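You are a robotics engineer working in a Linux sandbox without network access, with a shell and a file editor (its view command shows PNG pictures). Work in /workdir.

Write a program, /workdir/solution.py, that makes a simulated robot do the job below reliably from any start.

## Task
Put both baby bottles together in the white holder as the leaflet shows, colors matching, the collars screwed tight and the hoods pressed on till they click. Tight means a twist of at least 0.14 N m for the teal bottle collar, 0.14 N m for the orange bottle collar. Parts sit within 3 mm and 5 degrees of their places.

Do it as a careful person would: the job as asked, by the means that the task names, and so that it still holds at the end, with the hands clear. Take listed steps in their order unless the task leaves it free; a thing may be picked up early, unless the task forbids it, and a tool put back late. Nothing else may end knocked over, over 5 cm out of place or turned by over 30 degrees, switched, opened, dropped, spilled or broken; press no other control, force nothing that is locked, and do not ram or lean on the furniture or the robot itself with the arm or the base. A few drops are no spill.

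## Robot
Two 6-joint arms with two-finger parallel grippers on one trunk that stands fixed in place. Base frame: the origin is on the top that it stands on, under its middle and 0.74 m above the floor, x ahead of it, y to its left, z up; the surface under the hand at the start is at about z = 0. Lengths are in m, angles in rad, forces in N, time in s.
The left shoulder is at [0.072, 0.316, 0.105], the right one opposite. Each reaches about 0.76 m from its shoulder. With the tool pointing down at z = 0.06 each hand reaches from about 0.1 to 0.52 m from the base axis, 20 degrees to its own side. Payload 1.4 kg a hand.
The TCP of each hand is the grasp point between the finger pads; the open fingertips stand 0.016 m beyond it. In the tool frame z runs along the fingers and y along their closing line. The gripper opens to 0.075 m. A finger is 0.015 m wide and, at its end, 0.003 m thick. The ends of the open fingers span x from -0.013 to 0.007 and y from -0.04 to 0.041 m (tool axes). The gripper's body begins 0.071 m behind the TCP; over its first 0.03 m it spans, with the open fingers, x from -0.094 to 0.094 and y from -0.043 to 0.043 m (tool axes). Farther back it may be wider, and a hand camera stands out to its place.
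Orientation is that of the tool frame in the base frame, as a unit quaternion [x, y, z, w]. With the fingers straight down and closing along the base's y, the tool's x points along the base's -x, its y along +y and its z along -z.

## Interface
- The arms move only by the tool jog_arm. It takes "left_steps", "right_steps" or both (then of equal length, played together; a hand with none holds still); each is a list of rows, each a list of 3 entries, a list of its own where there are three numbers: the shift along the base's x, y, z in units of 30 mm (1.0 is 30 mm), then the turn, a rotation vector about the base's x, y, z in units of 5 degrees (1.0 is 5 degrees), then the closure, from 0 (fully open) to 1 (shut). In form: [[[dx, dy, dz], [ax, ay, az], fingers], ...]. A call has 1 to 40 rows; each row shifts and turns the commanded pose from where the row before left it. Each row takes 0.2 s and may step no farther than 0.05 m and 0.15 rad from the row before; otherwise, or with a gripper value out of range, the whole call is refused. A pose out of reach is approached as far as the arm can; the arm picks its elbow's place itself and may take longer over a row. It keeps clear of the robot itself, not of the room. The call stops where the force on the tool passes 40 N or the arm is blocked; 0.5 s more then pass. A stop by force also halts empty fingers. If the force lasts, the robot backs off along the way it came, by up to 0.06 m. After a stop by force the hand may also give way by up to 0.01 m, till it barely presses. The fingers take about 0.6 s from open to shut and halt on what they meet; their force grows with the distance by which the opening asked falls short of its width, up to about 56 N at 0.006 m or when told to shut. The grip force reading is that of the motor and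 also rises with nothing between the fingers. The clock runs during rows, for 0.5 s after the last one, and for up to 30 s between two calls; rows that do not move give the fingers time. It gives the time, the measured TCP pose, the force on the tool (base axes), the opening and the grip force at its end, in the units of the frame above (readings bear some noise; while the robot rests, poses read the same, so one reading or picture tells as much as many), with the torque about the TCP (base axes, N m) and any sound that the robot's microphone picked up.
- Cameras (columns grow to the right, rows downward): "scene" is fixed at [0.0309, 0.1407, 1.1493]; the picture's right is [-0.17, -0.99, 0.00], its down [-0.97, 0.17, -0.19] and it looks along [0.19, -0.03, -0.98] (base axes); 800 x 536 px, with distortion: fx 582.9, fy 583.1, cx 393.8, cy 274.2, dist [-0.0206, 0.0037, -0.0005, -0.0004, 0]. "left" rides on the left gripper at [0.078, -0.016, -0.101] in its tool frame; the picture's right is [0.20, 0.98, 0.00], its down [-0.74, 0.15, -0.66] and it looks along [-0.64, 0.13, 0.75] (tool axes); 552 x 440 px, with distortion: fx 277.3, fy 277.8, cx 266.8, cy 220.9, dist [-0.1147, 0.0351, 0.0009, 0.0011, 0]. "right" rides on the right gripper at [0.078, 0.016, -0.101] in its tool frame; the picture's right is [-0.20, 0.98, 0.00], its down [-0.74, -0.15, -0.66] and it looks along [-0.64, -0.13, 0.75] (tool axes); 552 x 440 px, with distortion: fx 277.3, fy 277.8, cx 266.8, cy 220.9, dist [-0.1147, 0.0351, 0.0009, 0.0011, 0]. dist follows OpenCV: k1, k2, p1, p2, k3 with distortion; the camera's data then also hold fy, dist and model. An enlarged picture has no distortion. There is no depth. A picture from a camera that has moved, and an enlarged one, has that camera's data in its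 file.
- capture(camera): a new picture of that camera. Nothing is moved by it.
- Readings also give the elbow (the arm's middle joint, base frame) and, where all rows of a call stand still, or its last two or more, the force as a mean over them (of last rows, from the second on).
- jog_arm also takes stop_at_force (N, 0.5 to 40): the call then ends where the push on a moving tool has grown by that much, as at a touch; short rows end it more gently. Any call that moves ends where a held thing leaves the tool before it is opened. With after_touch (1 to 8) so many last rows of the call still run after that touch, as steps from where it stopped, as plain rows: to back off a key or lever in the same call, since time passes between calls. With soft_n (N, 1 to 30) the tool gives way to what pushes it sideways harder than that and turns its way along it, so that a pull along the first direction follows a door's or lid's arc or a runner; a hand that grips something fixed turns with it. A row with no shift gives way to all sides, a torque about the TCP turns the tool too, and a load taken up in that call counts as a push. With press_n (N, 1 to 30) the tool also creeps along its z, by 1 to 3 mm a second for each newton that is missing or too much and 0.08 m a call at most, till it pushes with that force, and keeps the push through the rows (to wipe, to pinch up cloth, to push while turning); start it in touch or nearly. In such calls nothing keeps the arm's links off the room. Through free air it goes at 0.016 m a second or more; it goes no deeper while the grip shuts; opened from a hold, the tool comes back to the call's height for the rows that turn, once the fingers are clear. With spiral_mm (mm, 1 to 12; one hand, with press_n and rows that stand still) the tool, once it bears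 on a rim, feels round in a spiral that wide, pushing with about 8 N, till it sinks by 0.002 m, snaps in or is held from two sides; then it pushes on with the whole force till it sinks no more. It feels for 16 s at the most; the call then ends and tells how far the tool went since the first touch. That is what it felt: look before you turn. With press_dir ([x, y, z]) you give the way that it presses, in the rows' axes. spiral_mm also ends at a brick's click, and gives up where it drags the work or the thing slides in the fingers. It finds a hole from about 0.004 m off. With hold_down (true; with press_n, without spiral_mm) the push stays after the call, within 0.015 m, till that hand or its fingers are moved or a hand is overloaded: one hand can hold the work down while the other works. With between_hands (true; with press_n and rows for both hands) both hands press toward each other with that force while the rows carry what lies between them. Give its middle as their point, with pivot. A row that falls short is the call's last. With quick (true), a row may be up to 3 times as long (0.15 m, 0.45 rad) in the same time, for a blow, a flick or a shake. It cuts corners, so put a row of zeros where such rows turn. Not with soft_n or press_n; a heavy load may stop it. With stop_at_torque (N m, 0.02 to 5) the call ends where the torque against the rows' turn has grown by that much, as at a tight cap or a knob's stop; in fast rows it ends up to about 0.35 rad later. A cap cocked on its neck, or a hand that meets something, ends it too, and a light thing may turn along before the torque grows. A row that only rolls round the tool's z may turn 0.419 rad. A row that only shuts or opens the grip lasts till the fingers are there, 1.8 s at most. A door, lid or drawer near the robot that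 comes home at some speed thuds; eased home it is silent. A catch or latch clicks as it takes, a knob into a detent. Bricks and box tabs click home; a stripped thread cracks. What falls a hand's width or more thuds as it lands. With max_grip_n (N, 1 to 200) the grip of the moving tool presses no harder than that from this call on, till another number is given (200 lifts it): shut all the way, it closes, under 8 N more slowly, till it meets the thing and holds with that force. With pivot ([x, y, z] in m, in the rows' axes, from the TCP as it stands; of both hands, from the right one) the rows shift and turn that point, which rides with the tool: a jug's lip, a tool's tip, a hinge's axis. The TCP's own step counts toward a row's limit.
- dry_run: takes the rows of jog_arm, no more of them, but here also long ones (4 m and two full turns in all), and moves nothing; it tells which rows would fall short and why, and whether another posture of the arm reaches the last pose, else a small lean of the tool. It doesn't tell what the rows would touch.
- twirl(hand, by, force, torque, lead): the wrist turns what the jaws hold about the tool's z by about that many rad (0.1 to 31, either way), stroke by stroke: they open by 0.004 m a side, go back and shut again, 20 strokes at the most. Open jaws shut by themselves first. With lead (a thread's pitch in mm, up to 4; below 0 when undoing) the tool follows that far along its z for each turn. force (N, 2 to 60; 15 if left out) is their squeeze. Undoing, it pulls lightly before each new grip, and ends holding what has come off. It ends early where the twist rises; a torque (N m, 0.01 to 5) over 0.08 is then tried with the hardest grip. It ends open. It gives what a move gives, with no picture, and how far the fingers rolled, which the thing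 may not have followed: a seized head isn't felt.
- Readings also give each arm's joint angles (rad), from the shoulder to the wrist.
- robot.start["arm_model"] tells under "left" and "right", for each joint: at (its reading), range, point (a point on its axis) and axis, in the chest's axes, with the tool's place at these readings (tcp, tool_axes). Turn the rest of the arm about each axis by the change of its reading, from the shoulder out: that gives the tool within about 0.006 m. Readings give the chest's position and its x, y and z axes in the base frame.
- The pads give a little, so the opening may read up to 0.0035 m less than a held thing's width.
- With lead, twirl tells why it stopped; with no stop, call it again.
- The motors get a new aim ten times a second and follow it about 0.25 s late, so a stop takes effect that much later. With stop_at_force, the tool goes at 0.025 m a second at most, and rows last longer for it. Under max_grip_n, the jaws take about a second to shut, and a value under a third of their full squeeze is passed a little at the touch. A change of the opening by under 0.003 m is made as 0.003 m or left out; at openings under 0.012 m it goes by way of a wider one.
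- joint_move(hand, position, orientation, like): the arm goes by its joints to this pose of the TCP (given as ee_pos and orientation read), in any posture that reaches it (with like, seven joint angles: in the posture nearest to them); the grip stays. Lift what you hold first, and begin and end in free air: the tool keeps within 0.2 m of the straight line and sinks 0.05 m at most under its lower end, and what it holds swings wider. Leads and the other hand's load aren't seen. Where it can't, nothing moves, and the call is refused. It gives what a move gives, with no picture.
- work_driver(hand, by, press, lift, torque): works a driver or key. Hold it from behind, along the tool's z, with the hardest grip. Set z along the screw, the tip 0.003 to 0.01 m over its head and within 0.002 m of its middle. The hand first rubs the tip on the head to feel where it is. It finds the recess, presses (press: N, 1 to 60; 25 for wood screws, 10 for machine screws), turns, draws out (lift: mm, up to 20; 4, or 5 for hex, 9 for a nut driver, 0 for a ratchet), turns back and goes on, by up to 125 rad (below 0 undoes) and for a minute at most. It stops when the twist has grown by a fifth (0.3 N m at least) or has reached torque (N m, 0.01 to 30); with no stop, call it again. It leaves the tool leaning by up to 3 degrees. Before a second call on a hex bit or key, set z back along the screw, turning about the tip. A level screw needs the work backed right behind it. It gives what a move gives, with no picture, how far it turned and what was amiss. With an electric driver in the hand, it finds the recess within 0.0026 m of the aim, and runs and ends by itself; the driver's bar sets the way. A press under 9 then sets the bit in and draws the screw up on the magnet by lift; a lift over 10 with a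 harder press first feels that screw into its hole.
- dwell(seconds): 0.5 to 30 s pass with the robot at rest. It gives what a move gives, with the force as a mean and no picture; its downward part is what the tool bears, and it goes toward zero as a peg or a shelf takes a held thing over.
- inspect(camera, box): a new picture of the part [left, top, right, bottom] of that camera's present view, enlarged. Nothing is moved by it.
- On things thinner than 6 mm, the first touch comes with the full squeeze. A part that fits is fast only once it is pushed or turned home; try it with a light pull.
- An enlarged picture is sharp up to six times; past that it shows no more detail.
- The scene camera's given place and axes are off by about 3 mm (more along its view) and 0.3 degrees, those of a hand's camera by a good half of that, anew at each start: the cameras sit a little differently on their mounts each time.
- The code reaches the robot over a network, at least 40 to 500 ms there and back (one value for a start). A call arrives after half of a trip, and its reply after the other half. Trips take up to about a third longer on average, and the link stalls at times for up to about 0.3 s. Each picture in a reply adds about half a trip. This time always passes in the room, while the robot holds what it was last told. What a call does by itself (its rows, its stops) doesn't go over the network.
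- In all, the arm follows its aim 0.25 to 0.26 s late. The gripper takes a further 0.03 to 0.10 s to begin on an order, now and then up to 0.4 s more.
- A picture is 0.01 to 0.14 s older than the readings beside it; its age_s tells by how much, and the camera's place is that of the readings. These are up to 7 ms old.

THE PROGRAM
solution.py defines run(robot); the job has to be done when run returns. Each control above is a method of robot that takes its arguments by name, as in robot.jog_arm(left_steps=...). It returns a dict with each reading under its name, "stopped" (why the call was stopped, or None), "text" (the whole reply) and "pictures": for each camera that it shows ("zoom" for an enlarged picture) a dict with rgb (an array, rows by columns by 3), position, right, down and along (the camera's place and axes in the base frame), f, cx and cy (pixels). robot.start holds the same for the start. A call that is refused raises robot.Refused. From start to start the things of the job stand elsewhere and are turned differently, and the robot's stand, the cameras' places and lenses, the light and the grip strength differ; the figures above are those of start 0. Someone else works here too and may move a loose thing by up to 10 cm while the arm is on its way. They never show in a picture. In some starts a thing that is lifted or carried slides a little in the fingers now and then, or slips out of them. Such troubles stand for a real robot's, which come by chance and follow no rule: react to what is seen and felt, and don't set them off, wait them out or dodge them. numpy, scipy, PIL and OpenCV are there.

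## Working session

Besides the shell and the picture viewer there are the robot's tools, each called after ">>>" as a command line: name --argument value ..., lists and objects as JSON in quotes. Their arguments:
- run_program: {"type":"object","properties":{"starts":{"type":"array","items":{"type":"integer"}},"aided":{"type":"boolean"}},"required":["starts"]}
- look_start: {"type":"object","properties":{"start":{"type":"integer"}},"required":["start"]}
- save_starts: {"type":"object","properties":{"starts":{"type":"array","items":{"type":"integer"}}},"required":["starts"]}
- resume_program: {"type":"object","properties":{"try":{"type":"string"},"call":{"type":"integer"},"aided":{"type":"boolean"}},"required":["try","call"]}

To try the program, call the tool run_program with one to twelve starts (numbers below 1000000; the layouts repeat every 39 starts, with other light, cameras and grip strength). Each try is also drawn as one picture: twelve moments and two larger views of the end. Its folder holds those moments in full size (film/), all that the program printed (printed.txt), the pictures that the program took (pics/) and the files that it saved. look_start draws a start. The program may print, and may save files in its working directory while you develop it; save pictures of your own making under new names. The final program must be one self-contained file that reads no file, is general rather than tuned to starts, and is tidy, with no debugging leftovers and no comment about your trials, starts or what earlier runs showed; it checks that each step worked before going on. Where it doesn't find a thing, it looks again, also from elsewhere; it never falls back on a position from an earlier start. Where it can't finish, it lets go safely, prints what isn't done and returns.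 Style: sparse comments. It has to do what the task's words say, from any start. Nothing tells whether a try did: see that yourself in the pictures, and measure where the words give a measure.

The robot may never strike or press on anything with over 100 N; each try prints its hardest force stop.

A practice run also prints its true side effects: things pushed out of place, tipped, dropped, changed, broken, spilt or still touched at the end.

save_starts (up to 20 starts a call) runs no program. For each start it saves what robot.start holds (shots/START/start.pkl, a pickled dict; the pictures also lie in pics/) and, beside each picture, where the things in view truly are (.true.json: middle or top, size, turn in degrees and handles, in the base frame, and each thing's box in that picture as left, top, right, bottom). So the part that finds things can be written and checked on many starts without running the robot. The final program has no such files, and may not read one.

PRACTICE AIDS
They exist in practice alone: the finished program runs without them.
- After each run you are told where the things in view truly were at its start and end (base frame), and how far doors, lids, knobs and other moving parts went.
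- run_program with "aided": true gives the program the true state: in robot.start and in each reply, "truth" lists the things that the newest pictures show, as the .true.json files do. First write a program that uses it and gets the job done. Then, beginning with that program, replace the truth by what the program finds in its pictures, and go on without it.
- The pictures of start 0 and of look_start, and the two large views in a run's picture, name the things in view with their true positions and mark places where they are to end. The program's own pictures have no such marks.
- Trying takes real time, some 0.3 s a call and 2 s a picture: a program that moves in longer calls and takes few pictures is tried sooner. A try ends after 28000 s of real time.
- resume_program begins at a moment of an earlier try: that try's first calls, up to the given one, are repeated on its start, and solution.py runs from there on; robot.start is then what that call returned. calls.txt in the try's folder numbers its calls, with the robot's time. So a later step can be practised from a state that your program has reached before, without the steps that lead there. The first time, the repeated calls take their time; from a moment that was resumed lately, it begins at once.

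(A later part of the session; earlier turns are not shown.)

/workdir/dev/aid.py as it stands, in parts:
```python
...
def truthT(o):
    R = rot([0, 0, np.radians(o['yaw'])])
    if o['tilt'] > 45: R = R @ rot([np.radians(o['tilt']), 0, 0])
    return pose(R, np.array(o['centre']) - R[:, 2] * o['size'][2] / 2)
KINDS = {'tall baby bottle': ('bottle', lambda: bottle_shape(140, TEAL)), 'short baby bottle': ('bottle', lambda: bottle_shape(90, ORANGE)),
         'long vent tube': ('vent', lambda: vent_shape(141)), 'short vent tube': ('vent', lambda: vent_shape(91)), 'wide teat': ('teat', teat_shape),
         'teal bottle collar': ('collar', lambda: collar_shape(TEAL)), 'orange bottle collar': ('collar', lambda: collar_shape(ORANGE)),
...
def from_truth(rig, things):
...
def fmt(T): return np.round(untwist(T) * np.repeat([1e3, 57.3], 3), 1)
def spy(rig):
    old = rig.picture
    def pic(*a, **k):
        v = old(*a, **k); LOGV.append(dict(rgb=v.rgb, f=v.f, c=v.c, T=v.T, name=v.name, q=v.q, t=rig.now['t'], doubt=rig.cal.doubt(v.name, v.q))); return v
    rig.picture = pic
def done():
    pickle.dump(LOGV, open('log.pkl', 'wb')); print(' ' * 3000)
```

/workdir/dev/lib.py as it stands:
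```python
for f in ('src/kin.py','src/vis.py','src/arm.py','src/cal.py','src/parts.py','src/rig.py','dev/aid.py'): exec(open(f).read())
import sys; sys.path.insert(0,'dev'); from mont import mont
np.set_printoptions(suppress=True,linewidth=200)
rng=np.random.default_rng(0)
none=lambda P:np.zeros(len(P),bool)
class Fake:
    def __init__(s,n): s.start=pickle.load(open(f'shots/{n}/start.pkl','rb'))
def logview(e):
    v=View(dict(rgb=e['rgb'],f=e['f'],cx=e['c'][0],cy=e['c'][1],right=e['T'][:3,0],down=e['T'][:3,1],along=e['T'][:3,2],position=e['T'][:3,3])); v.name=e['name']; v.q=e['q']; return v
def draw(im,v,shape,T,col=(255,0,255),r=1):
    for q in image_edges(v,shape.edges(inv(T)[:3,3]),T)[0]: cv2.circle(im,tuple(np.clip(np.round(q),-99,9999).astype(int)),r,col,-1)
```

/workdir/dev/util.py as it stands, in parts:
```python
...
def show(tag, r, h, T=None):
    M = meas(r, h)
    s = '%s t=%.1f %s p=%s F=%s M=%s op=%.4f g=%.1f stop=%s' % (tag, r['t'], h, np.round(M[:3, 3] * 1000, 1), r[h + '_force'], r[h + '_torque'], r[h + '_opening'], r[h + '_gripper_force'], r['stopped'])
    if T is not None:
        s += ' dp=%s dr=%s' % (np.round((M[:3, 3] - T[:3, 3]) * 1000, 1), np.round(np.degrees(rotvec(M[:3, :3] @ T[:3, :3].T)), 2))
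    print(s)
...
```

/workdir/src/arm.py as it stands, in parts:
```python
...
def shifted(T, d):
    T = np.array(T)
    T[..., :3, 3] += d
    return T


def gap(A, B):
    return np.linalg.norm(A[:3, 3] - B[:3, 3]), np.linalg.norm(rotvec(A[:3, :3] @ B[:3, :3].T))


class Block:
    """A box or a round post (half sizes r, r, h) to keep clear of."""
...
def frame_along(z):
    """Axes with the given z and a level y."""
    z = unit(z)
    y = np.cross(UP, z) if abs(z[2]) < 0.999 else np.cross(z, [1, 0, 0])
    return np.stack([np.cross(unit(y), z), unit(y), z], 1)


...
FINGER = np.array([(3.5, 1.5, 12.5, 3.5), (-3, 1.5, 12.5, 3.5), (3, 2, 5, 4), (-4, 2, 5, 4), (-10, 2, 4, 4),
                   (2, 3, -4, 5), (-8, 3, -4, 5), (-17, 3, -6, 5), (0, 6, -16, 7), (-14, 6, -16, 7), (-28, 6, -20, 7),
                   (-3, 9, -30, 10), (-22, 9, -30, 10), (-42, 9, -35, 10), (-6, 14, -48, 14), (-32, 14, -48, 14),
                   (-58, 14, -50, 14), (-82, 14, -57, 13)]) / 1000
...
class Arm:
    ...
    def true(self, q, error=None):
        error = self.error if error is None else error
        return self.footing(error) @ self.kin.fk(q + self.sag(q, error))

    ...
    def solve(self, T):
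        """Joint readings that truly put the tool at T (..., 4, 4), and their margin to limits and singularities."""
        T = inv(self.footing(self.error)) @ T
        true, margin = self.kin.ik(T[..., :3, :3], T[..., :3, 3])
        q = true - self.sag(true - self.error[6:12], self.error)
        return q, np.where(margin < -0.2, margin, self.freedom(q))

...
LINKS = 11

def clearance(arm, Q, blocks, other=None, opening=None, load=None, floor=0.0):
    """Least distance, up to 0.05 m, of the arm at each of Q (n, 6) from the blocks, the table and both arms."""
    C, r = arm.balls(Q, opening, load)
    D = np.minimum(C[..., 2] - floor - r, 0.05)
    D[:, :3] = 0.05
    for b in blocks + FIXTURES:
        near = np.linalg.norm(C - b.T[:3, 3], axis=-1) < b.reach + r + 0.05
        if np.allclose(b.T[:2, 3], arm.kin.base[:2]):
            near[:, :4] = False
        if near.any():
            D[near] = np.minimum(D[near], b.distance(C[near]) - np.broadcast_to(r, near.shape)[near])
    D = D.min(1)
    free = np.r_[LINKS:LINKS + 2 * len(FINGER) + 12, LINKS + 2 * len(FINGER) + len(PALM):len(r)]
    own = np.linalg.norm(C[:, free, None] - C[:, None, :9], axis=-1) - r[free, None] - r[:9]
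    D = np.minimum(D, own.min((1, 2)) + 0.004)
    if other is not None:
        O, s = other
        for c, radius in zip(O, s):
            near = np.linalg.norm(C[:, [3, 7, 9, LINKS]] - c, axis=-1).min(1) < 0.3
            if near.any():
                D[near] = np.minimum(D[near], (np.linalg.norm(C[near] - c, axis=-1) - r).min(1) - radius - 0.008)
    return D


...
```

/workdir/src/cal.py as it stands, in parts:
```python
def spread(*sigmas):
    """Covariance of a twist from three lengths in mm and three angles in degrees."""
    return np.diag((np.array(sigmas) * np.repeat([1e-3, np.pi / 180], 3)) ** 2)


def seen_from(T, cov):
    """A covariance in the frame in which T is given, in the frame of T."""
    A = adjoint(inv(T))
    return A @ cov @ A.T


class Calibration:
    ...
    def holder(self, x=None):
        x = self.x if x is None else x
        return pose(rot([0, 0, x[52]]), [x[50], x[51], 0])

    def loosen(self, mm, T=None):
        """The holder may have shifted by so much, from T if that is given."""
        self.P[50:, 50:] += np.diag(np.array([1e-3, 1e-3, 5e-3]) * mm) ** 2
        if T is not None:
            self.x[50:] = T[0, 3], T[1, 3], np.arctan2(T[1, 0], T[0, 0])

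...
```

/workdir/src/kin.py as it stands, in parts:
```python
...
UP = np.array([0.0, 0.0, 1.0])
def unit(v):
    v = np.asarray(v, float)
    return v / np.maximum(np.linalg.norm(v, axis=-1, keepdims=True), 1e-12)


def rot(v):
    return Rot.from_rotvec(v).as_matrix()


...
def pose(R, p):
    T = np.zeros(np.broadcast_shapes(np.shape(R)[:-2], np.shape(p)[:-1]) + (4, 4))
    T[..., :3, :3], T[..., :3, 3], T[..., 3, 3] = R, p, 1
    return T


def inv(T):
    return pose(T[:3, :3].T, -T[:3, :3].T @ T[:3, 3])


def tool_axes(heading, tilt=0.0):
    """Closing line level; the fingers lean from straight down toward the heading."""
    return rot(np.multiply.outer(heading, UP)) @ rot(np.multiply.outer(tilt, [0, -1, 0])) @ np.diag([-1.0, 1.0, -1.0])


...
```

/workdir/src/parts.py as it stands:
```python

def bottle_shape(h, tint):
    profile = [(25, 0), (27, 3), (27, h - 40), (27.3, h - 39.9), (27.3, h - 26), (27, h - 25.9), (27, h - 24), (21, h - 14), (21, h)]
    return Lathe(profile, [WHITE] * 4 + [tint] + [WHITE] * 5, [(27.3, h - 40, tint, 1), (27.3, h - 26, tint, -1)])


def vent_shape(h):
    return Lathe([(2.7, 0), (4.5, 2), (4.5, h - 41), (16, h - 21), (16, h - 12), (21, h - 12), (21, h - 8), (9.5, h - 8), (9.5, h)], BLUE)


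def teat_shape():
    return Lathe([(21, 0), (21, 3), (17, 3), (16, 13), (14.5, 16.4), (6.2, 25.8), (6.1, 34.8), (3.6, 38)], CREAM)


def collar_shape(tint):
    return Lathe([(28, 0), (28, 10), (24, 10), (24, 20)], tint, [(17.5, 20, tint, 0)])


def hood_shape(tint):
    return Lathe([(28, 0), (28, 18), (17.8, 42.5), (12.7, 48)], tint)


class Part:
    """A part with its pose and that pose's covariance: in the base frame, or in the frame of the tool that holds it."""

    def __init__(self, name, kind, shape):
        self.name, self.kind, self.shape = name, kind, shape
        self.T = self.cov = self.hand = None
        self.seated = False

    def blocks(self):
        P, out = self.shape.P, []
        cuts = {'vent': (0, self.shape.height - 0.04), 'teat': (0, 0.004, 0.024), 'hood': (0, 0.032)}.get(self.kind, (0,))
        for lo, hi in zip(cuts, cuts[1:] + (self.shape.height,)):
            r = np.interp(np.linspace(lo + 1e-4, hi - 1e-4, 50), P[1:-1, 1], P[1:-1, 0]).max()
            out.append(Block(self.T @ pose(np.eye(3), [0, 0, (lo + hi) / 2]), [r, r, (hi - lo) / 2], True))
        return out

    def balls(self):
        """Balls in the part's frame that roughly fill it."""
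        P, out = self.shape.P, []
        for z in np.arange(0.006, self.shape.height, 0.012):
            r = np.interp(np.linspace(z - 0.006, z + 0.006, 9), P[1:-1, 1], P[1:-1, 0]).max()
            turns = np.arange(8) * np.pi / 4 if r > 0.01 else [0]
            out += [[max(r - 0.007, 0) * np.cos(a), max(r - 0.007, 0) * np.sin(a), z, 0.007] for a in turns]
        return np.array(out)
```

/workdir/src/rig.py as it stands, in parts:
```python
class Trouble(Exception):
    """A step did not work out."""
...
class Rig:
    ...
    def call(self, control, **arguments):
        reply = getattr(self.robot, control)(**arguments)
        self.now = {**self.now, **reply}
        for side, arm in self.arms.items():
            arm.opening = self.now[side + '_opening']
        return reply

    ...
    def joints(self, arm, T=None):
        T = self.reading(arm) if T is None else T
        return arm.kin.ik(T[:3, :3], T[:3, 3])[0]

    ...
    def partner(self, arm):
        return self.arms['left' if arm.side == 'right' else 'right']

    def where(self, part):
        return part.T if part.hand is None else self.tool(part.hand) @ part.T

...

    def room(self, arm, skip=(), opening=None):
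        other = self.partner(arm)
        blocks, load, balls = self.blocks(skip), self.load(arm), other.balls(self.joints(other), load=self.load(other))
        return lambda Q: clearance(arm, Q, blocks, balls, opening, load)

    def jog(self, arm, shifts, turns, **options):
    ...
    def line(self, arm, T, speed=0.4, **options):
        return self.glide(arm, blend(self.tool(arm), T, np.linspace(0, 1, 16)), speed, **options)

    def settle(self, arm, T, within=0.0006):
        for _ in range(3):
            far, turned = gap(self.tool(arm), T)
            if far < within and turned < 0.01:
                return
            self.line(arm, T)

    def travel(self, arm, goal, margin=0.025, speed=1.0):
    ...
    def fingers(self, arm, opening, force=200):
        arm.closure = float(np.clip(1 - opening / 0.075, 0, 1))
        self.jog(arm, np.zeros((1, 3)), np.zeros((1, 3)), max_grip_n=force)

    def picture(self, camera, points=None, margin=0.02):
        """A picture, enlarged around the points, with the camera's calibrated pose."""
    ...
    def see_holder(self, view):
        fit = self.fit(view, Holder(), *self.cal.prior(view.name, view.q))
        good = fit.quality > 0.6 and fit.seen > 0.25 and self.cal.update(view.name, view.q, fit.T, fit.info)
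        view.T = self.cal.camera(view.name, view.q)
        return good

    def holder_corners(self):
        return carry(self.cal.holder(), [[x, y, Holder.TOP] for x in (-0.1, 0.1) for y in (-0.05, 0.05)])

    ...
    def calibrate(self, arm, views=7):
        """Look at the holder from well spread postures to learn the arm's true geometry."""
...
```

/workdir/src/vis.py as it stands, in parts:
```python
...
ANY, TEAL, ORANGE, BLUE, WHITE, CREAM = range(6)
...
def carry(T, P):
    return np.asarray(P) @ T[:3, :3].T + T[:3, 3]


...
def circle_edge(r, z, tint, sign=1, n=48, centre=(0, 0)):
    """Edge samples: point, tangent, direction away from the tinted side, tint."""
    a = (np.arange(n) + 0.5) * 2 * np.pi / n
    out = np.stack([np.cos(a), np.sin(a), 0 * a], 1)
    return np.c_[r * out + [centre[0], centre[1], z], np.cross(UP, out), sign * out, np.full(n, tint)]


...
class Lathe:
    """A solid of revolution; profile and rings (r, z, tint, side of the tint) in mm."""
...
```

View /workdir/v/b.png

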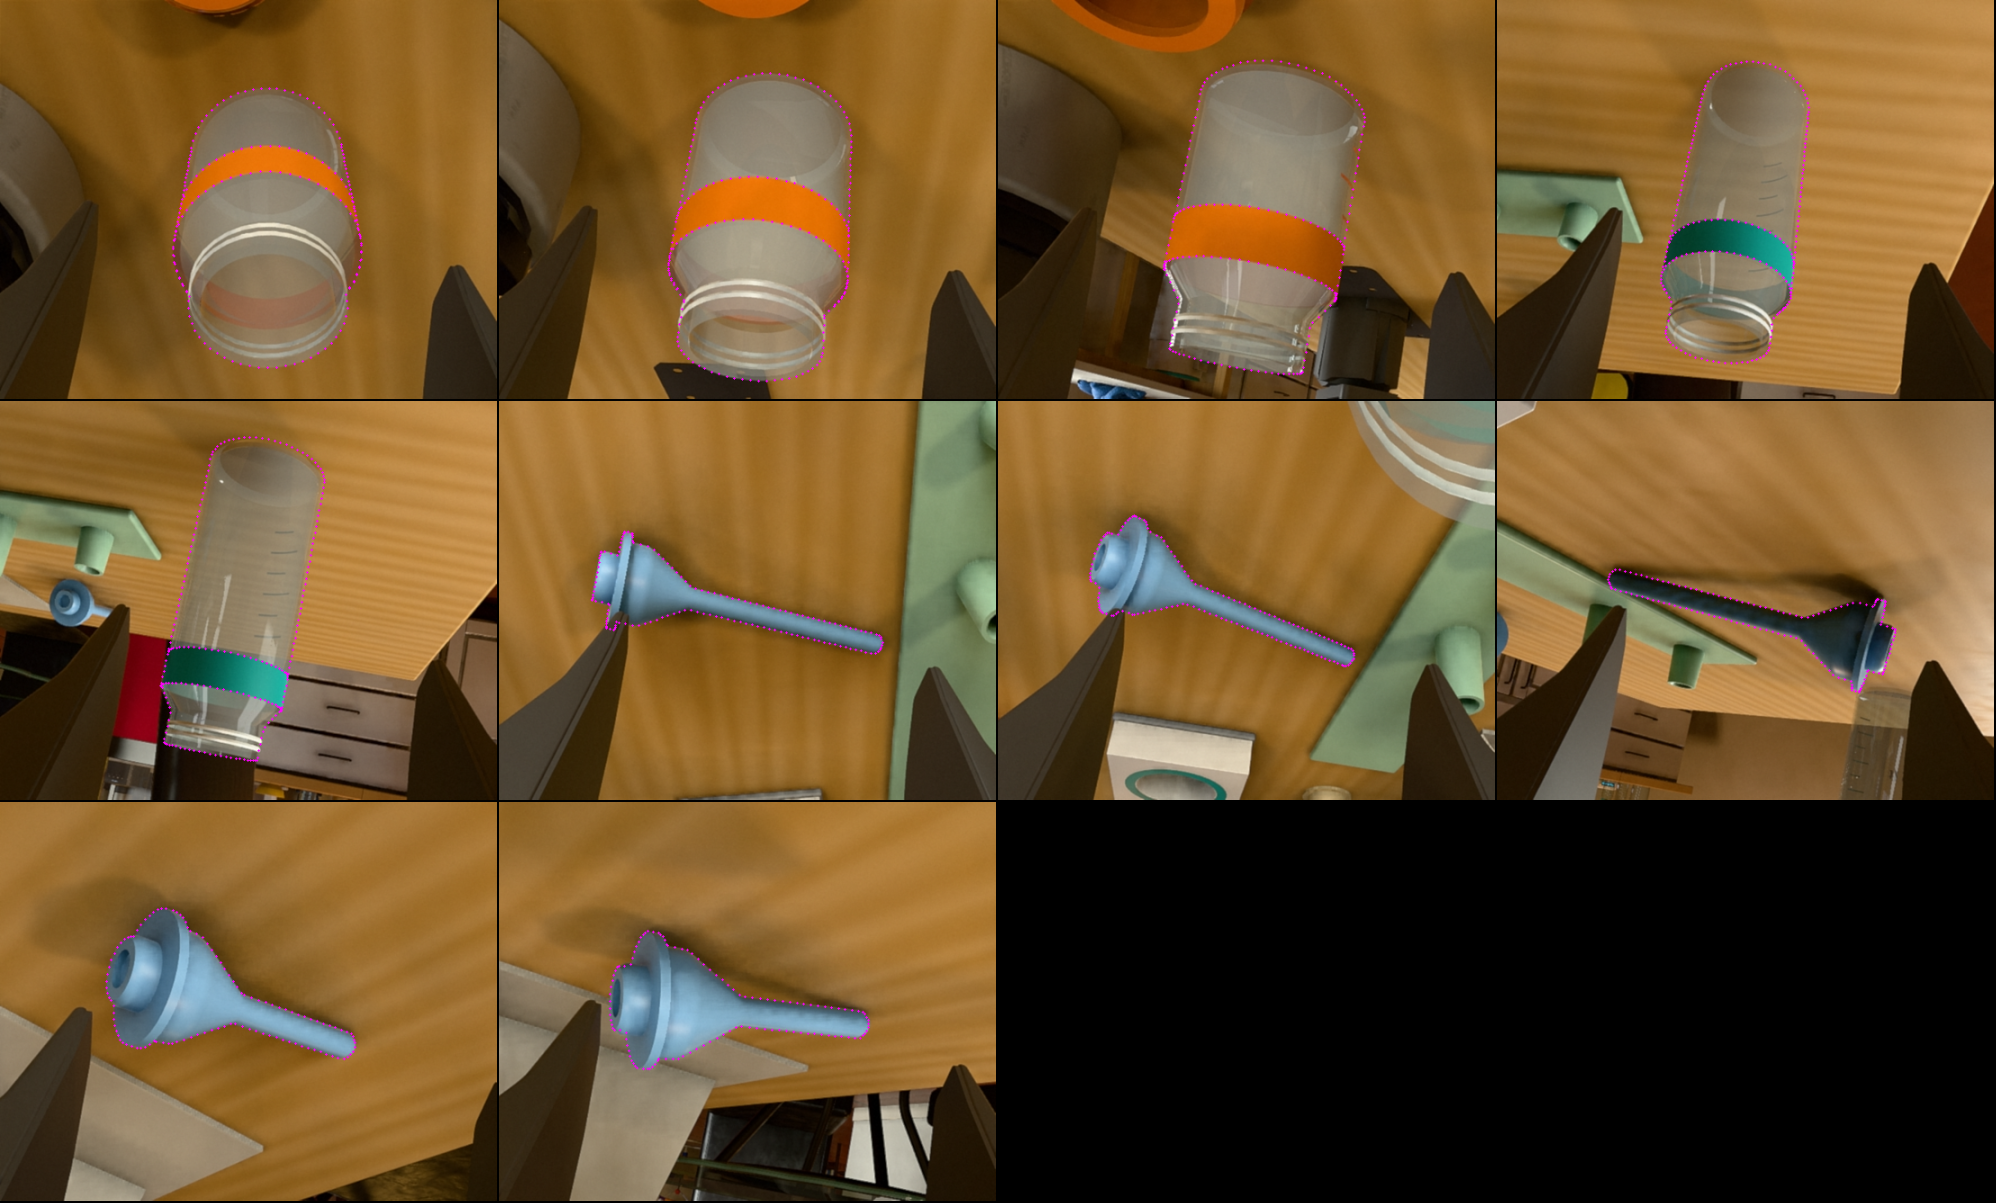

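```bash
cd /workdir; python - <<'E'
s=open('src/parts.py').read()
a=s.index('def bottle_shape'); b=s.index('class Part')
s=s[:a]+'''def bottle_shape(h, tint):
    profile = [(25, 0), (28, 3), (28, h - 41.3), (28.1, h - 41.2), (28.1, h - 25.4), (28, h - 25.3), (21.3, h - 15.5), (21.3, h)]
    return Lathe(profile, [WHITE] * 4 + [tint] + [WHITE] * 4, [(28.1, h - 41.2, tint, 1), (28.1, h - 25.4, tint, -1)])


def vent_shape(h):
    return Lathe([(3, 0), (5, 2), (5, h - 41), (17.4, h - 20), (17.4, h - 11), (21, h - 11), (21, h - 8), (10, h - 8), (10, h)], BLUE)


def teat_shape():
    return Lathe([(21, 0), (21, 3), (17.2, 3), (15.3, 15), (6.2, 25.4), (6.1, 34.2), (3.8, 38)], CREAM)


def collar_shape(tint):
    return Lathe([(27.9, 0), (27.9, 10.5), (23.7, 10.5), (23.7, 20)], tint, [(17.4, 20, tint, 0)])


def hood_shape(tint):
    return Lathe([(28, 0), (28, 18.3), (17.2, 44), (13.4, 48)], tint)


'''+s[b:]
s=s.replace('''    def __init__(self, name, kind, shape):
        self.name, self.kind, self.shape = name, kind, shape
        self.T = self.cov = self.hand = None
        self.seated = False
''','''    # Height of the grip (below zero: from the top), how far out on the fingers, width there, squeeze.
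    GRIPS = {'bottle': (-0.033, 0.002, 0.056, 20), 'vent': (-0.0095, 0.008, 0.042, 20), 'teat': (0.015, 0.008, 0.033, 8),
             'collar': (0.012, 0.008, 0.056, 20), 'hood': (0.014, 0.008, 0.056, 12)}

    def __init__(self, name, kind, shape):
        self.name, self.kind, self.shape = name, kind, shape
        self.level, self.tip, self.width, self.squeeze = self.GRIPS[kind]
        self.level %= shape.height
        self.span = min(self.width + 0.024, 0.075)
        self.T = self.cov = self.hand = None
        self.seated = False

    def grasp(self, heading, tilt):
        """Tool poses in the part's frame."""
        R = tool_axes(heading, tilt)
        return pose(R, self.level * UP - self.tip * R[..., 2])

    def outline(self):
        return np.vstack([circle_edge(r, z, 0, n=8)[:, :3] for r, z in self.shape.P[1:-1]])
''')
open('src/parts.py','w').write(s)

s=open('src/arm.py').read()
s=s.replace('''    D = np.minimum(C[..., 2] - floor - r, 0.05)
    D[:, :3] = 0.05
''','''    D = C[..., 2] - r
    D[:, :3] = 0.05
    D[:, LINKS:LINKS + 2 * len(FINGER)] += tips
    D = np.minimum(D, 0.05)
''').replace("load=None, floor=0.0):","load=None, tips=0.0):")
open('src/arm.py','w').write(s)

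s=open('src/rig.py').read()
s=s.replace('''    def room(self, arm, skip=(), opening=None):
        other = self.partner(arm)
        blocks, load, balls = self.blocks(skip), self.load(arm), other.balls(self.joints(other), load=self.load(other))
        return lambda Q: clearance(arm, Q, blocks, balls, opening, load)
''','''    def room(self, arm):
        other = self.partner(arm)
        blocks, load, balls = self.blocks(), self.load(arm), other.balls(self.joints(other), load=self.load(other))
        return lambda Q: clearance(arm, Q, blocks, balls, None, load)
''')
s=s.replace('''    def holder_corners(self):''','''    def see(self, view, part, least=0.45):
        """Refine the part's pose from the picture; false if it is not there."""
        frame = np.eye(4) if part.hand is None else self.tool(part.hand)
        if part.hand is not None and part.hand.side == view.name:
            frame, doubt = part.hand.true(view.q), spread(0.7, 0.7, 0.7, 0.2, 0.2, 0.2)
        else:
            doubt = spread(1, 1, 1, 0.2, 0.2, 0.2)
        T = inv(view.T) @ frame @ part.T
        fit = self.fit(view, part.shape, T, part.cov + seen_from(T, doubt), part)
        part.fit = fit
        if fit.quality < least or fit.seen < 0.2:
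            return False
        part.T = inv(frame) @ view.T @ fit.T
        part.cov = np.linalg.inv(np.linalg.inv(fit.cov) + fit.info / 4)
        return True

    def look(self, camera, parts, margin=0.012, holder=False):
        points = [carry(self.where(p), p.outline()) for p in parts] + [self.holder_corners()] * holder
        view = self.picture(camera, np.vstack(points), margin)
        if holder:
            self.see_holder(view)
        return [self.see(view, p) for p in parts]

    def holder_corners(self):''')
open('src/rig.py','w').write(s)
E
cat > src/job.py <<'E'


HOME = np.array([-0.7, -0.5, 1.5, 1.2, 1.57, 0])
HEADINGS = np.radians(np.arange(0, 360, 10))


def lifted(T, z):
    return shifted(T, [0, 0, z])


def standing(p):
    return pose(np.eye(3), p)


def loose(T, mm=3.0, height=1.0, turn=3.0, lean=0.5):
    """Covariance of a part at T that rests on something: unsure mainly along the table."""
    A = np.kron(np.eye(2), T[:3, :3].T)
    cov = A @ spread(mm, mm, height, lean, lean, turn) @ A.T
    cov[5], cov[:, 5] = 0, 0
    return cov


class Job(Rig):
    def ease(self, arm, T, rises, blocks, opening):
        """How good each tool pose in T (n, 4, 4) and the poses above it are: below zero if they cannot be used."""
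        Q, free = arm.solve(np.stack([lifted(T, z) for z in rises], 1))
        free = np.where(np.abs(np.diff(Q, axis=1)).max((1, 2)) < 1.0, free.min(1), -1)
        score = np.full(len(T), -1.0)
        if (ok := free > 0.05).any():
            clear = clearance(arm, Q[ok].reshape(-1, 6), blocks, None, opening, None, 0.012).reshape(-1, len(rises)).min(1)
            score[ok] = np.where(clear > 0.001, np.minimum(clear / 0.012, 1) * np.minimum(free[ok] / 0.25, 1) ** 0.5
                                 + 0.1 * np.minimum(free[ok], 0.6) + 2 * np.minimum(clear, 0.03), -1)
        return score

    def clear_of(self, part, T):
        """How far the fingers must rise from their grip to pass over the part at T."""
        return carry(T, part.outline())[:, 2].max() - carry(T, part.level * UP)[2] + 0.03

    def ways_to_take(self, arm, part, T, tilt, blocks):
        """Scores and tool poses for gripping the part as it rests at T."""
        base = pose(frame_along(T[:3, 2]), T[:3, 3])
        tools = base @ part.grasp(HEADINGS if abs(T[2, 2]) > 0.8 else np.array([0, np.pi]), tilt)
        rise = self.clear_of(part, T)
        score = self.ease(arm, tools, np.array([0, 0.33, 0.67, 1]) * rise, blocks, part.span)
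        return np.where(tools[:, 2, 2] < -0.4, score, -1), tools

    def ways_to_put(self, arm, part, seat, rise, grip, blocks):
        """Scores and part poses for setting the part on the seat with a grip (the tool in the part's frame)."""
        poses = seat @ pose(rot(HEADINGS[:, None] * UP), np.zeros(3))
        rise = max(rise, self.clear_of(part, seat))
        return self.ease(arm, poses @ grip, np.array([0, 0.33, 0.67, 1]) * rise, blocks, part.span), poses

    def plan(self, part, seat, rise, skip):
        best = (0, None, None)
        for arm in self.arms.values():
            for tilt in np.radians(np.arange(0, 101, 10)):
                take, tools = self.ways_to_take(arm, part, part.T, tilt, self.blocks([part]))
                if take.max() > 0:
                    put = self.ways_to_put(arm, part, seat, rise, part.grasp(0.0, tilt), self.blocks([part] + skip))[0]
                    score = min(take.max(), put.max()) + 0.2 * (take.max() + put.max()) - 0.1 * abs(tilt - 0.5)
                    if put.max() > 0 and score > best[0]:
                        best = (score, arm, tilt)
        return best[1:]

    def park(self, arm):
        if np.abs(self.joints(arm) - HOME).max() > 0.1:
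            self.travel(arm, HOME)

    def take(self, arm, part, tilt):
        self.park(self.partner(arm))
        self.fingers(arm, part.span)
        score, tools = self.ways_to_take(arm, part, part.T, tilt, self.blocks([part]))
        rise = self.clear_of(part, part.T)
        self.travel(arm, arm.solve(lifted(tools[np.argmax(score)], rise))[0])
        if not self.look(arm.side, [part], 0.02)[0]:
            raise Trouble(f'the {part.name} is not where it was')
        score, tools = self.ways_to_take(arm, part, part.T, tilt, self.blocks([part]))
        tool = min(tools, key=lambda T: gap(T, self.tool(arm))[1])
        self.line(arm, lifted(tool, rise))
        self.line(arm, lifted(tool, 0.012))
        self.line(arm, tool, 0.15)
        self.settle(arm, tool, 0.001)
        self.fingers(arm, 0, part.squeeze)
        self.note('grip', arm, fmt(inv(tool) @ self.tool(arm)))
        if not part.width - 0.008 < arm.opening < part.width + 0.004:
            raise Trouble(f'missed the {part.name}')
        self.attach(arm, part)
        self.line(arm, lifted(self.tool(arm), rise))

    def attach(self, arm, part):
        """The fingers centre the part and square its axis to the closing line."""
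        T = inv(self.tool(arm)) @ part.T
        middle, z = carry(T, part.level * UP) * [1, 0, 1], unit(T[:3, 2] * [1, 0, 1])
        part.hand, part.T = arm, pose(np.stack([np.cross([0, 1, 0], z), [0, 1, 0], z], 1), middle - part.level * z)
        self.may_slip(part)

    def may_slip(self, part):
        part.cov = seen_from(standing(-part.level * UP), spread(2, 0.5, 2, 1, 5, 0))

    def bring(self, arm, part, seat, rise, skip):
        """Carry the held part to hang the given height above the seat."""
        score, poses = self.ways_to_put(arm, part, seat, rise, inv(part.T), self.blocks(skip))
        if score.max() < 0:
            raise Trouble(f'no way to set the {part.name} down')
        turn = poses[np.argmax(score)][:3, :3]
        self.travel(arm, arm.solve(pose(turn, seat[:3, 3] + rise * UP) @ inv(part.T))[0], speed=0.7)
        return turn

    def let_go(self, arm, part):
        part.T, part.hand = self.where(part), None
        self.fingers(arm, part.span)
E
cat > dev/e6.py <<'E'
def note(self, tag, arm, *a):
    h = arm.side; r = self.now
    print('%.1f' % r['t'], tag, h, 'F', r[h + '_force'], 'M', r[h + '_torque'], 'op', r[h + '_opening'], r[h + '_gripper_force'], r.get('stopped'), r.get('sound', ''), *a)
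Job.note = note
def tr(job, part):
    c = [o for o in job.now['truth'] if o['name'] == part.name]
    if not c: return None
    o = min(c, key=lambda o: np.linalg.norm(np.array(o['centre']) - job.where(part)[:3, 3])); return o['centre'], o['tilt']
def info(job, part):
    T = job.where(part); f = part.fit
    return '%s q%.2f s%.2f sur%.0f mid %s tilt %.1f truth %s' % (part.name, f.quality, f.seen, f.surprise, np.round(carry(T, [0, 0, part.shape.height / 2]) * 1000, 1), np.degrees(np.arccos(min(1, T[2, 2]))), tr(job, part))
def snap(job, name):
    r = job.robot; p = job.__dict__.pop('picture'); job.robot = None
    for q in job.parts: q.__dict__.pop('fit', None)
    d = dict(job.__dict__); d.pop('now')
    pickle.dump(dict(x=job.cal.x, P=job.cal.P, mounts=job.cal.mounts, parts=[(q.name, q.T, q.cov, q.hand and q.hand.side) for q in job.parts], closure={h: a.closure for h, a in job.arms.items()}, t=job.now['t']), open(name + '.pkl', 'wb'))
    job.robot = r; job.picture = p; print('SNAP', name, job.now['t'])
def put(job, part, seat_fn, rise, under, drop=0.0):
    arm, tilt = job.plan(part, seat_fn(), rise, under)
    print('PLAN', part.name, arm.side, np.degrees(tilt))
    job.take(arm, part, tilt); print(' ', info(job, part))
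    job.look(arm.side, [part]); job.note('held', arm, info(job, part), fmt(part.T))
    turn = job.bring(arm, part, seat_fn(), rise, under)
    job.may_slip(part); job.cal.loosen(0.5)
    job.look(arm.side, [], holder=True); print('  holder', np.round(job.cal.surprise, 1), job.cal.x[50:])
    job.look(arm.side, [part] + under[-1:]); job.note('hover', arm, info(job, part), fmt(part.T), [info(job, u) for u in under[-1:]])
    goal = lambda z: pose(turn, seat_fn()[:3, 3] + z * UP) @ inv(part.T)
    job.line(arm, goal(rise - 0.005))
    for z in ([0.035] if rise > 0.07 and part.kind == 'vent' else []) + [drop + 0.008, drop]:
        job.line(arm, goal(z), 0.2); job.note('down %.3f' % z, arm, fmt(inv(goal(z)) @ job.tool(arm)))
    job.look(arm.side, [part] + under[-1:]); job.note('low', arm, info(job, part), [info(job, u) for u in under[-1:]])
    return arm
def leave(job, arm, part, seat):
    job.let_go(arm, part); part.T = seat; part.cov = spread(1.5, 1.5, 1.5, 1.5, 1.5, 0)
    job.line(arm, lifted(job.tool(arm), job.clear_of(part, seat)))
    job.look(arm.side, [part]); job.note('left', arm, info(job, part))
def run(robot):
    np.set_printoptions(suppress=True)
    job = Job(robot); spy(job)
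    from_truth(job, robot.start['truth'])
    try:
        for a in job.arms.values(): job.travel(a, HOME, 0.04)
        job.see_holder(job.picture('scene', job.holder_corners()))
        job.cal.P[50:] *= 0.01; job.cal.P[:, 50:] *= 0.01; job.cal.loosen(0.2, truthT([o for o in robot.start['truth'] if 'holder' in o['name']][0]))
        job.picture('scene'); from_truth(job, job.now['truth'])
        for a in job.arms.values():
            job.calibrate(a, 5); job.travel(a, HOME)
        job.picture('scene'); from_truth(job, job.now['truth'])
        N = lambda n: [p for p in job.parts if p.name == n]
        B = N('tall baby bottle') + N('short baby bottle'); V = N('long vent tube') + N('short vent tube'); T = N('wide teat')
        for b, x in zip(B, (-0.052, 0.052)):
            seat = lambda: standing(carry(job.cal.holder(), [x, 0, 0.005]))
            arm = put(job, b, seat, 0.045, []); leave(job, arm, b, seat())
        for b, v in zip(B, V):
            seat = lambda: standing(carry(b.T, [0, 0, b.shape.height]) - (v.shape.height - 0.011) * UP)
            arm = put(job, v, seat, v.shape.height + 0.005, [b], 0.011); leave(job, arm, v, seat())
        for b, v, t in zip(B, V, T):
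            seat = lambda: standing(carry(v.T, [0, 0, v.shape.height - 0.008]))
            arm = put(job, t, seat, 0.025, [b, v], 0.001); leave(job, arm, t, seat())
        job.park(arm); job.picture('scene'); snap(job, 'teats')
    finally:
        done()
E
./mk src/job.py dev/aid.py dev/e6.py
```

```text
(no output)
```

>>> run_program --starts '[29]' --aided true

```text
start 29: the program crashed; ended at 163 s after 94 calls; force stops 0; side effects: none; picture: runs/011_start29/film.png
truly, at the start (base frame, m): bottle holder middle [0.295, 0.0, 0.016], turned -90.0 degrees; tall baby bottle middle [0.515, 0.304, 0.07], turned 81.0 degrees; long vent tube middle [0.307, 0.231, 0.013], turned -25.0 degrees; wide teat middle [0.191, 0.272, 0.019], turned -156.0 degrees; short baby bottle middle [0.2, 0.178, 0.045], turned -98.0 degrees; short vent tube middle [0.445, 0.179, 0.017], turned -97.0 degrees; wide teat middle [0.281, -0.206, 0.019], turned 121.0 degrees; teal bottle collar middle [0.373, -0.19, 0.01], turned -124.0 degrees; teal bottle hood middle [0.43, -0.289, 0.024], turned -23.0 degrees; orange bottle collar middle [0.165, -0.016, 0.01], turned -132.0 degrees; orange bottle hood middle [0.189, -0.346, 0.024], turned 86.0 degrees; drying stand middle [0.41, 0.235, 0.023], turned -90.0 degrees; pink button rim middle [0.315, -0.54, 0.012], turned -90.0 degrees; blue button rim middle [0.245, -0.54, 0.012], turned -90.0 degrees; orange button rim middle [0.385, -0.61, 0.012], turned -90.0 degrees; red button rim middle [0.315, -0.61, 0.012], turned -90.0 degrees
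truly, at the end (base frame, m): bottle holder middle [0.295, 0.0, 0.016], turned -90.0 degrees; tall baby bottle middle [0.294, 0.053, 0.076], turned 41.0 degrees; long vent tube middle [0.307, 0.231, 0.013], turned -25.0 degrees; wide teat middle [0.191, 0.272, 0.019], turned -156.0 degrees; short baby bottle middle [0.294, -0.053, 0.051], turned -78.0 degrees; short vent tube middle [0.445, 0.179, 0.017], turned -97.0 degrees; wide teat middle [0.281, -0.206, 0.019], turned 121.0 degrees; teal bottle hood middle [0.43, -0.289, 0.024], turned -23.0 degrees; orange bottle collar middle [0.165, -0.016, 0.01], turned -132.0 degrees; orange bottle hood middle [0.189, -0.346, 0.024], turned 86.0 degrees; leaflet middle [0.604, 0.0, 0.133], turned -90.0 degrees; drying stand middle [0.41, 0.235, 0.023], turned -90.0 degrees
                                                                                                                                                                                                                                                                                                                                                                                                                                                                                                                                                                                                                                                                                                                                                                                                                                                                                                                                                                                                                                                                                                                                                                                                                                                                                                                                                                                                                                                                                                                                                                                                                              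                                                                                                                                                                                                                                                                                                                                                                    
Traceback (most recent call last):
  File "solution.py", line 1118, in run
    arm = put(job, v, seat, v.shape.height + 0.005, [b], 0.011); leave(job, arm, v, seat())
  File "solution.py", line 1082, in put
    print('PLAN', part.name, arm.side, np.degrees(tilt))
                             ^^^^^^^^
AttributeError: 'NoneType' object has no attribute 'side'
```

```bash
cd /workdir; grep -v '^ *$' runs/011_start29/printed.txt | cut -c1-330 | head -30
```

```text
PLAN tall baby bottle left 40.0
94.7 grip left F [1.9, 0.6, 0.1] M [-0.02, 0.01, -0.02] op 0.0523 15.8 None  [-0.2 -0.  -0.4 -0.3  0.  -0.2]
  tall baby bottle q0.88 s0.74 sur0 mid [513.9 303.6 131.6] tilt 0.3 truth ([0.514, 0.303, 0.132], 0)
98.0 held left F [-2.6, 0.0, -0.1] M [-0.01, 0.02, 0.01] op 0.0523 16.2 None  tall baby bottle q0.81 s0.85 sur1 mid [516.8 302.3 132.6] tilt 1.0 truth ([0.515, 0.303, 0.133], 0) [  65.4    1.    86.9    0.2 -141.2    0.6]
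  holder 0.7 [ 0.29480402 -0.00006758 -1.5710368 ]
105.9 hover left F [1.1, 0.4, 1.3] M [0.02, 0.01, -0.04] op 0.0523 16.1 None  tall baby bottle q0.73 s0.84 sur0 mid [296.2  51.9 121.5] tilt 0.3 truth ([0.295, 0.053, 0.122], 1) [  65.7    0.8   86.6    0.2 -141.     0.4] []
109.5 down 0.008 left F [1.3, -0.6, 0.0] M [0.03, 0.01, 0.03] op 0.0523 16.2 None  [-0.9 -0.3 -0.7 -0.1 -0.6 -0.1]
111.0 down 0.000 left F [-0.1, -0.1, 0.7] M [-0.02, 0.01, 0.05] op 0.0523 16.2 None  [-1.3  1.  -1.1 -0.1 -0.2  0. ]
112.3 low left F [0.4, -0.2, -0.6] M [-0.02, 0.04, 0.01] op 0.0523 16.0 None  tall baby bottle q0.78 s0.73 sur0 mid [295.9  51.8  76.7] tilt 0.3 truth ([0.294, 0.053, 0.077], 0) []
117.1 left left F [-2.4, 0.6, -1.0] M [0.02, -0.02, -0.01] op 0.075 0.0 None  tall baby bottle q0.81 s0.74 sur2 mid [293.5  53.7  75.8] tilt 0.2 truth ([0.294, 0.053, 0.076], 0)
PLAN short baby bottle right 29.999999999999996
140.3 grip right F [1.1, -0.3, 0.3] M [0.01, 0.03, 0.04] op 0.0552 16.2 None  [ 0.8  0.3  0.4 -0.1  0.2  0.1]
  short baby bottle q0.65 s0.95 sur2 mid [199.5 177.8 109.3] tilt 0.4 truth ([0.2, 0.178, 0.109], 0)
143.7 held right F [-0.3, -2.8, -2.5] M [0.0, -0.01, 0.03] op 0.0552 16.6 None  short baby bottle q0.77 s0.90 sur1 mid [200.6 177.9 108.5] tilt 0.2 truth ([0.2, 0.178, 0.109], 0) [  27.5   -1.1   52.1    0.  -150.    -0.3]
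  holder 2.2 [ 0.29434576  0.00040608 -1.57038446]
151.8 hover right F [0.2, -0.4, 0.4] M [0.0, 0.06, -0.02] op 0.0552 16.5 None  short baby bottle q0.71 s0.90 sur0 mid [293.  -53.6  95.1] tilt 0.3 truth ([0.293, -0.055, 0.096], 0) [  27.4   -1.2   52.2    0.1 -150.    -0.2] []
155.7 down 0.008 right F [0.4, 0.6, 0.7] M [-0.02, 0.03, -0.02] op 0.0552 16.9 None  [ 0.8 -1.2  0.8  0.1  0.4  0.2]
156.6 down 0.000 right F [3.4, 1.8, 5.1] M [-0.03, 0.02, 0.02] op 0.0552 16.3 None  [-0.7  0.5 -0.4 -0.1  0.  -0.3]
157.9 low right F [0.7, -0.5, 3.7] M [-0.06, 0.0, -0.03] op 0.0552 16.2 None  short baby bottle q0.69 s0.68 sur3 mid [293.8 -52.2  50.7] tilt 0.4 truth ([0.294, -0.053, 0.051], 0) []
162.7 left right F [-0.3, -1.4, -0.7] M [0.04, -0.02, 0.0] op 0.075 0.1 None  short baby bottle q0.71 s0.79 sur1 mid [293.3 -52.7  51. ] tilt 0.3 truth ([0.294, -0.053, 0.051], 0)
Traceback (most recent call last):
  File "solution.py", line 1118, in run
    arm = put(job, v, seat, v.shape.height + 0.005, [b], 0.011); leave(job, arm, v, seat())
  File "solution.py", line 1082, in put
    print('PLAN', part.name, arm.side, np.degrees(tilt))
                             ^^^^^^^^
```

```bash
cd /workdir; sed -i "s#'src/rig.py',#'src/rig.py','src/job.py',#" dev/lib.py; cat > dev/tp.py <<'E'
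exec(open('dev/lib.py').read())
import json
def setup(s):
    job=Job(Fake(s)); th=json.load(open(f'shots/{s}/pics/000_scene.true.json'))['things']; from_truth(job,th)
    hy=job.cal.x[51]; job.others[0]=Block(pose(rot([0,.49,0]),[.595,hy*.8,.133]),[.005,.21,.15]); return job
job=setup(29)
N=lambda n:[p for p in job.parts if p.name==n]
B=N('tall baby bottle')+N('short baby bottle'); V=N('long vent tube')+N('short vent tube')
for b,x in zip(B,(-.052,.052)): b.T=standing(carry(job.cal.holder(),[x,0,.006]))
v,b=V[0],B[0]; seat=standing(carry(b.T,[0,0,b.shape.height])-(v.shape.height-.011)*UP)
for arm in job.arms.values():
  for t in range(30,101,10):
    tilt=np.radians(t); take,tools=job.ways_to_take(arm,v,v.T,tilt,job.blocks([v]))
    put=job.ways_to_put(arm,v,seat,v.shape.height+.005,v.grasp(0.,tilt),job.blocks([v,b]))[0]
    q,f=arm.solve(tools[0]); print(arm.side,t,take,put.max().round(2),q.round(2),f.round(2),[round(clearance(arm,q[None],[k],None,v.span,None,.012)[0],3) for k in job.blocks([v])[:12]])
E
python dev/tp.py
```

```text
left 30 [-1. -1.] -1.0 [ 1.07  0.6   1.93  1.25  2.27 -0.7 ] 0.29 [np.float64(-0.011), np.float64(-0.011), np.float64(-0.011), np.float64(-0.011), np.float64(-0.011), np.float64(-0.011), np.float64(-0.011), np.float64(-0.011), np.float64(-0.011), np.float64(-0.011), np.float64(-0.023), np.float64(-0.011)]
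left 40 [-1. -1.] 1.09 [ 1.03  0.46  2.    1.14  2.17 -0.83] 0.39 [np.float64(0.01), np.float64(0.01), np.float64(0.01), np.float64(0.01), np.float64(0.01), np.float64(0.01), np.float64(0.01), np.float64(0.01), np.float64(0.01), np.float64(0.01), np.float64(-0.025), np.float64(-0.019)]
left 50 [-1. -1.] 1.12 [ 0.97  0.33  2.05  1.06  2.05 -0.96] 0.48 [np.float64(0.024), np.float64(0.024), np.float64(0.024), np.float64(0.024), np.float64(0.024), np.float64(0.024), np.float64(0.024), np.float64(0.024), np.float64(0.024), np.float64(0.024), np.float64(-0.015), np.float64(-0.023)]
left 60 [-1. -1.] 1.12 [ 0.9   0.21  2.1   1.    1.92 -1.07] 0.54 [np.float64(0.024), np.float64(0.024), np.float64(0.024), np.float64(0.024), np.float64(0.024), np.float64(0.024), np.float64(0.024), np.float64(0.024), np.float64(0.024), np.float64(0.024), np.float64(0.003), np.float64(-0.037)]
left 70 [-1. -1.] 1.12 [ 0.81  0.12  2.14  0.95  1.78 -1.19] 0.58 [np.float64(0.024), np.float64(0.024), np.float64(0.024), np.float64(0.024), np.float64(0.024), np.float64(0.024), np.float64(0.024), np.float64(0.024), np.float64(0.024), np.float64(0.024), np.float64(0.013), np.float64(-0.019)]
left 80 [-1. -1.] 1.1 [ 0.71  0.04  2.17  0.93  1.62 -1.3 ] 0.61 [np.float64(0.024), np.float64(0.024), np.float64(0.024), np.float64(0.024), np.float64(0.024), np.float64(0.024), np.float64(0.024), np.float64(0.024), np.float64(0.024), np.float64(0.024), np.float64(0.023), np.float64(-0.013)]
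left 90 [-1. -1.] 1.09 [ 0.6   0.    2.18  0.92  1.44 -1.41] 0.62 [np.float64(0.024), np.float64(0.024), np.float64(0.024), np.float64(0.024), np.float64(0.024), np.float64(0.024), np.float64(0.024), np.float64(0.024), np.float64(0.024), np.float64(0.024), np.float64(0.024), np.float64(-0.003)]
left 100 [ 0.85089028 -1.        ] -1.0 [ 0.47 -0.01  2.19  0.93  1.27 -1.53] 0.53 [np.float64(0.024), np.float64(0.024), np.float64(0.024), np.float64(0.024), np.float64(0.024), np.float64(0.024), np.float64(0.024), np.float64(0.024), np.float64(0.024), np.float64(0.024), np.float64(0.024), np.float64(0.01)]
right 30 [-1. -1.] -1.0 [ 1.14  0.49  2.22 -0.53  1.57 -3.13] -1.08 [np.float64(-0.011), np.float64(-0.011), np.float64(-0.011), np.float64(-0.011), np.float64(-0.011), np.float64(-0.011), np.float64(-0.011), np.float64(-0.011), np.float64(-0.011), np.float64(-0.011), np.float64(-0.023), np.float64(-0.011)]
right 40 [-1. -1.] 1.08 [ 1.14  0.44  2.08 -0.17  1.57 -3.14] -1.08 [np.float64(0.01), np.float64(0.01), np.float64(0.01), np.float64(0.01), np.float64(0.01), np.float64(0.01), np.float64(0.01), np.float64(0.01), np.float64(0.01), np.float64(0.01), np.float64(-0.025), np.float64(-0.019)]
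right 50 [-1. -1.] 1.12 [ 1.14  0.45  1.89  0.18  1.56 -3.14] -1.08 [np.float64(0.023), np.float64(0.023), np.float64(0.023), np.float64(0.023), np.float64(0.023), np.float64(0.023), np.float64(0.023), np.float64(0.023), np.float64(0.023), np.float64(0.023), np.float64(-0.015), np.float64(-0.023)]
right 60 [-1. -1.] 1.12 [ 1.13  0.52  1.66  0.52  1.56 -3.14] -1.08 [np.float64(0.023), np.float64(0.023), np.float64(0.023), np.float64(0.023), np.float64(0.023), np.float64(0.023), np.float64(0.023), np.float64(0.023), np.float64(0.023), np.float64(0.023), np.float64(0.003), np.float64(-0.022)]
right 70 [-1. -1.] 1.12 [ 1.13  0.64  1.38  0.86  1.56 -3.14] -1.08 [np.float64(0.024), np.float64(0.024), np.float64(0.024), np.float64(0.024), np.float64(0.024), np.float64(0.024), np.float64(0.024), np.float64(0.024), np.float64(0.024), np.float64(0.024), np.float64(0.013), np.float64(-0.02)]
right 80 [-1. -1.] 1.12 [ 1.13  0.81  1.02  1.22  1.56 -3.14] -1.08 [np.float64(0.024), np.float64(0.024), np.float64(0.024), np.float64(0.024), np.float64(0.024), np.float64(0.024), np.float64(0.024), np.float64(0.024), np.float64(0.024), np.float64(0.024), np.float64(0.023), np.float64(-0.013)]
right 90 [-1. -1.] 1.09 [1.13 1.21 0.23 1.78 1.56 3.14] -1.08 [np.float64(0.023), np.float64(0.023), np.float64(0.023), np.float64(0.023), np.float64(0.023), np.float64(0.023), np.float64(0.023), np.float64(0.023), np.float64(0.023), np.float64(0.023), np.float64(0.023), np.float64(-0.006)]
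right 100 [-1. -1.] -1.0 [1.13 1.24 0.23 1.93 1.56 3.14] -1.08 [np.float64(0.011), np.float64(0.011), np.float64(0.011), np.float64(0.011), np.float64(0.011), np.float64(0.011), np.float64(0.011), np.float64(0.011), np.float64(0.011), np.float64(0.011), np.float64(0.004), np.float64(-0.023)]
```

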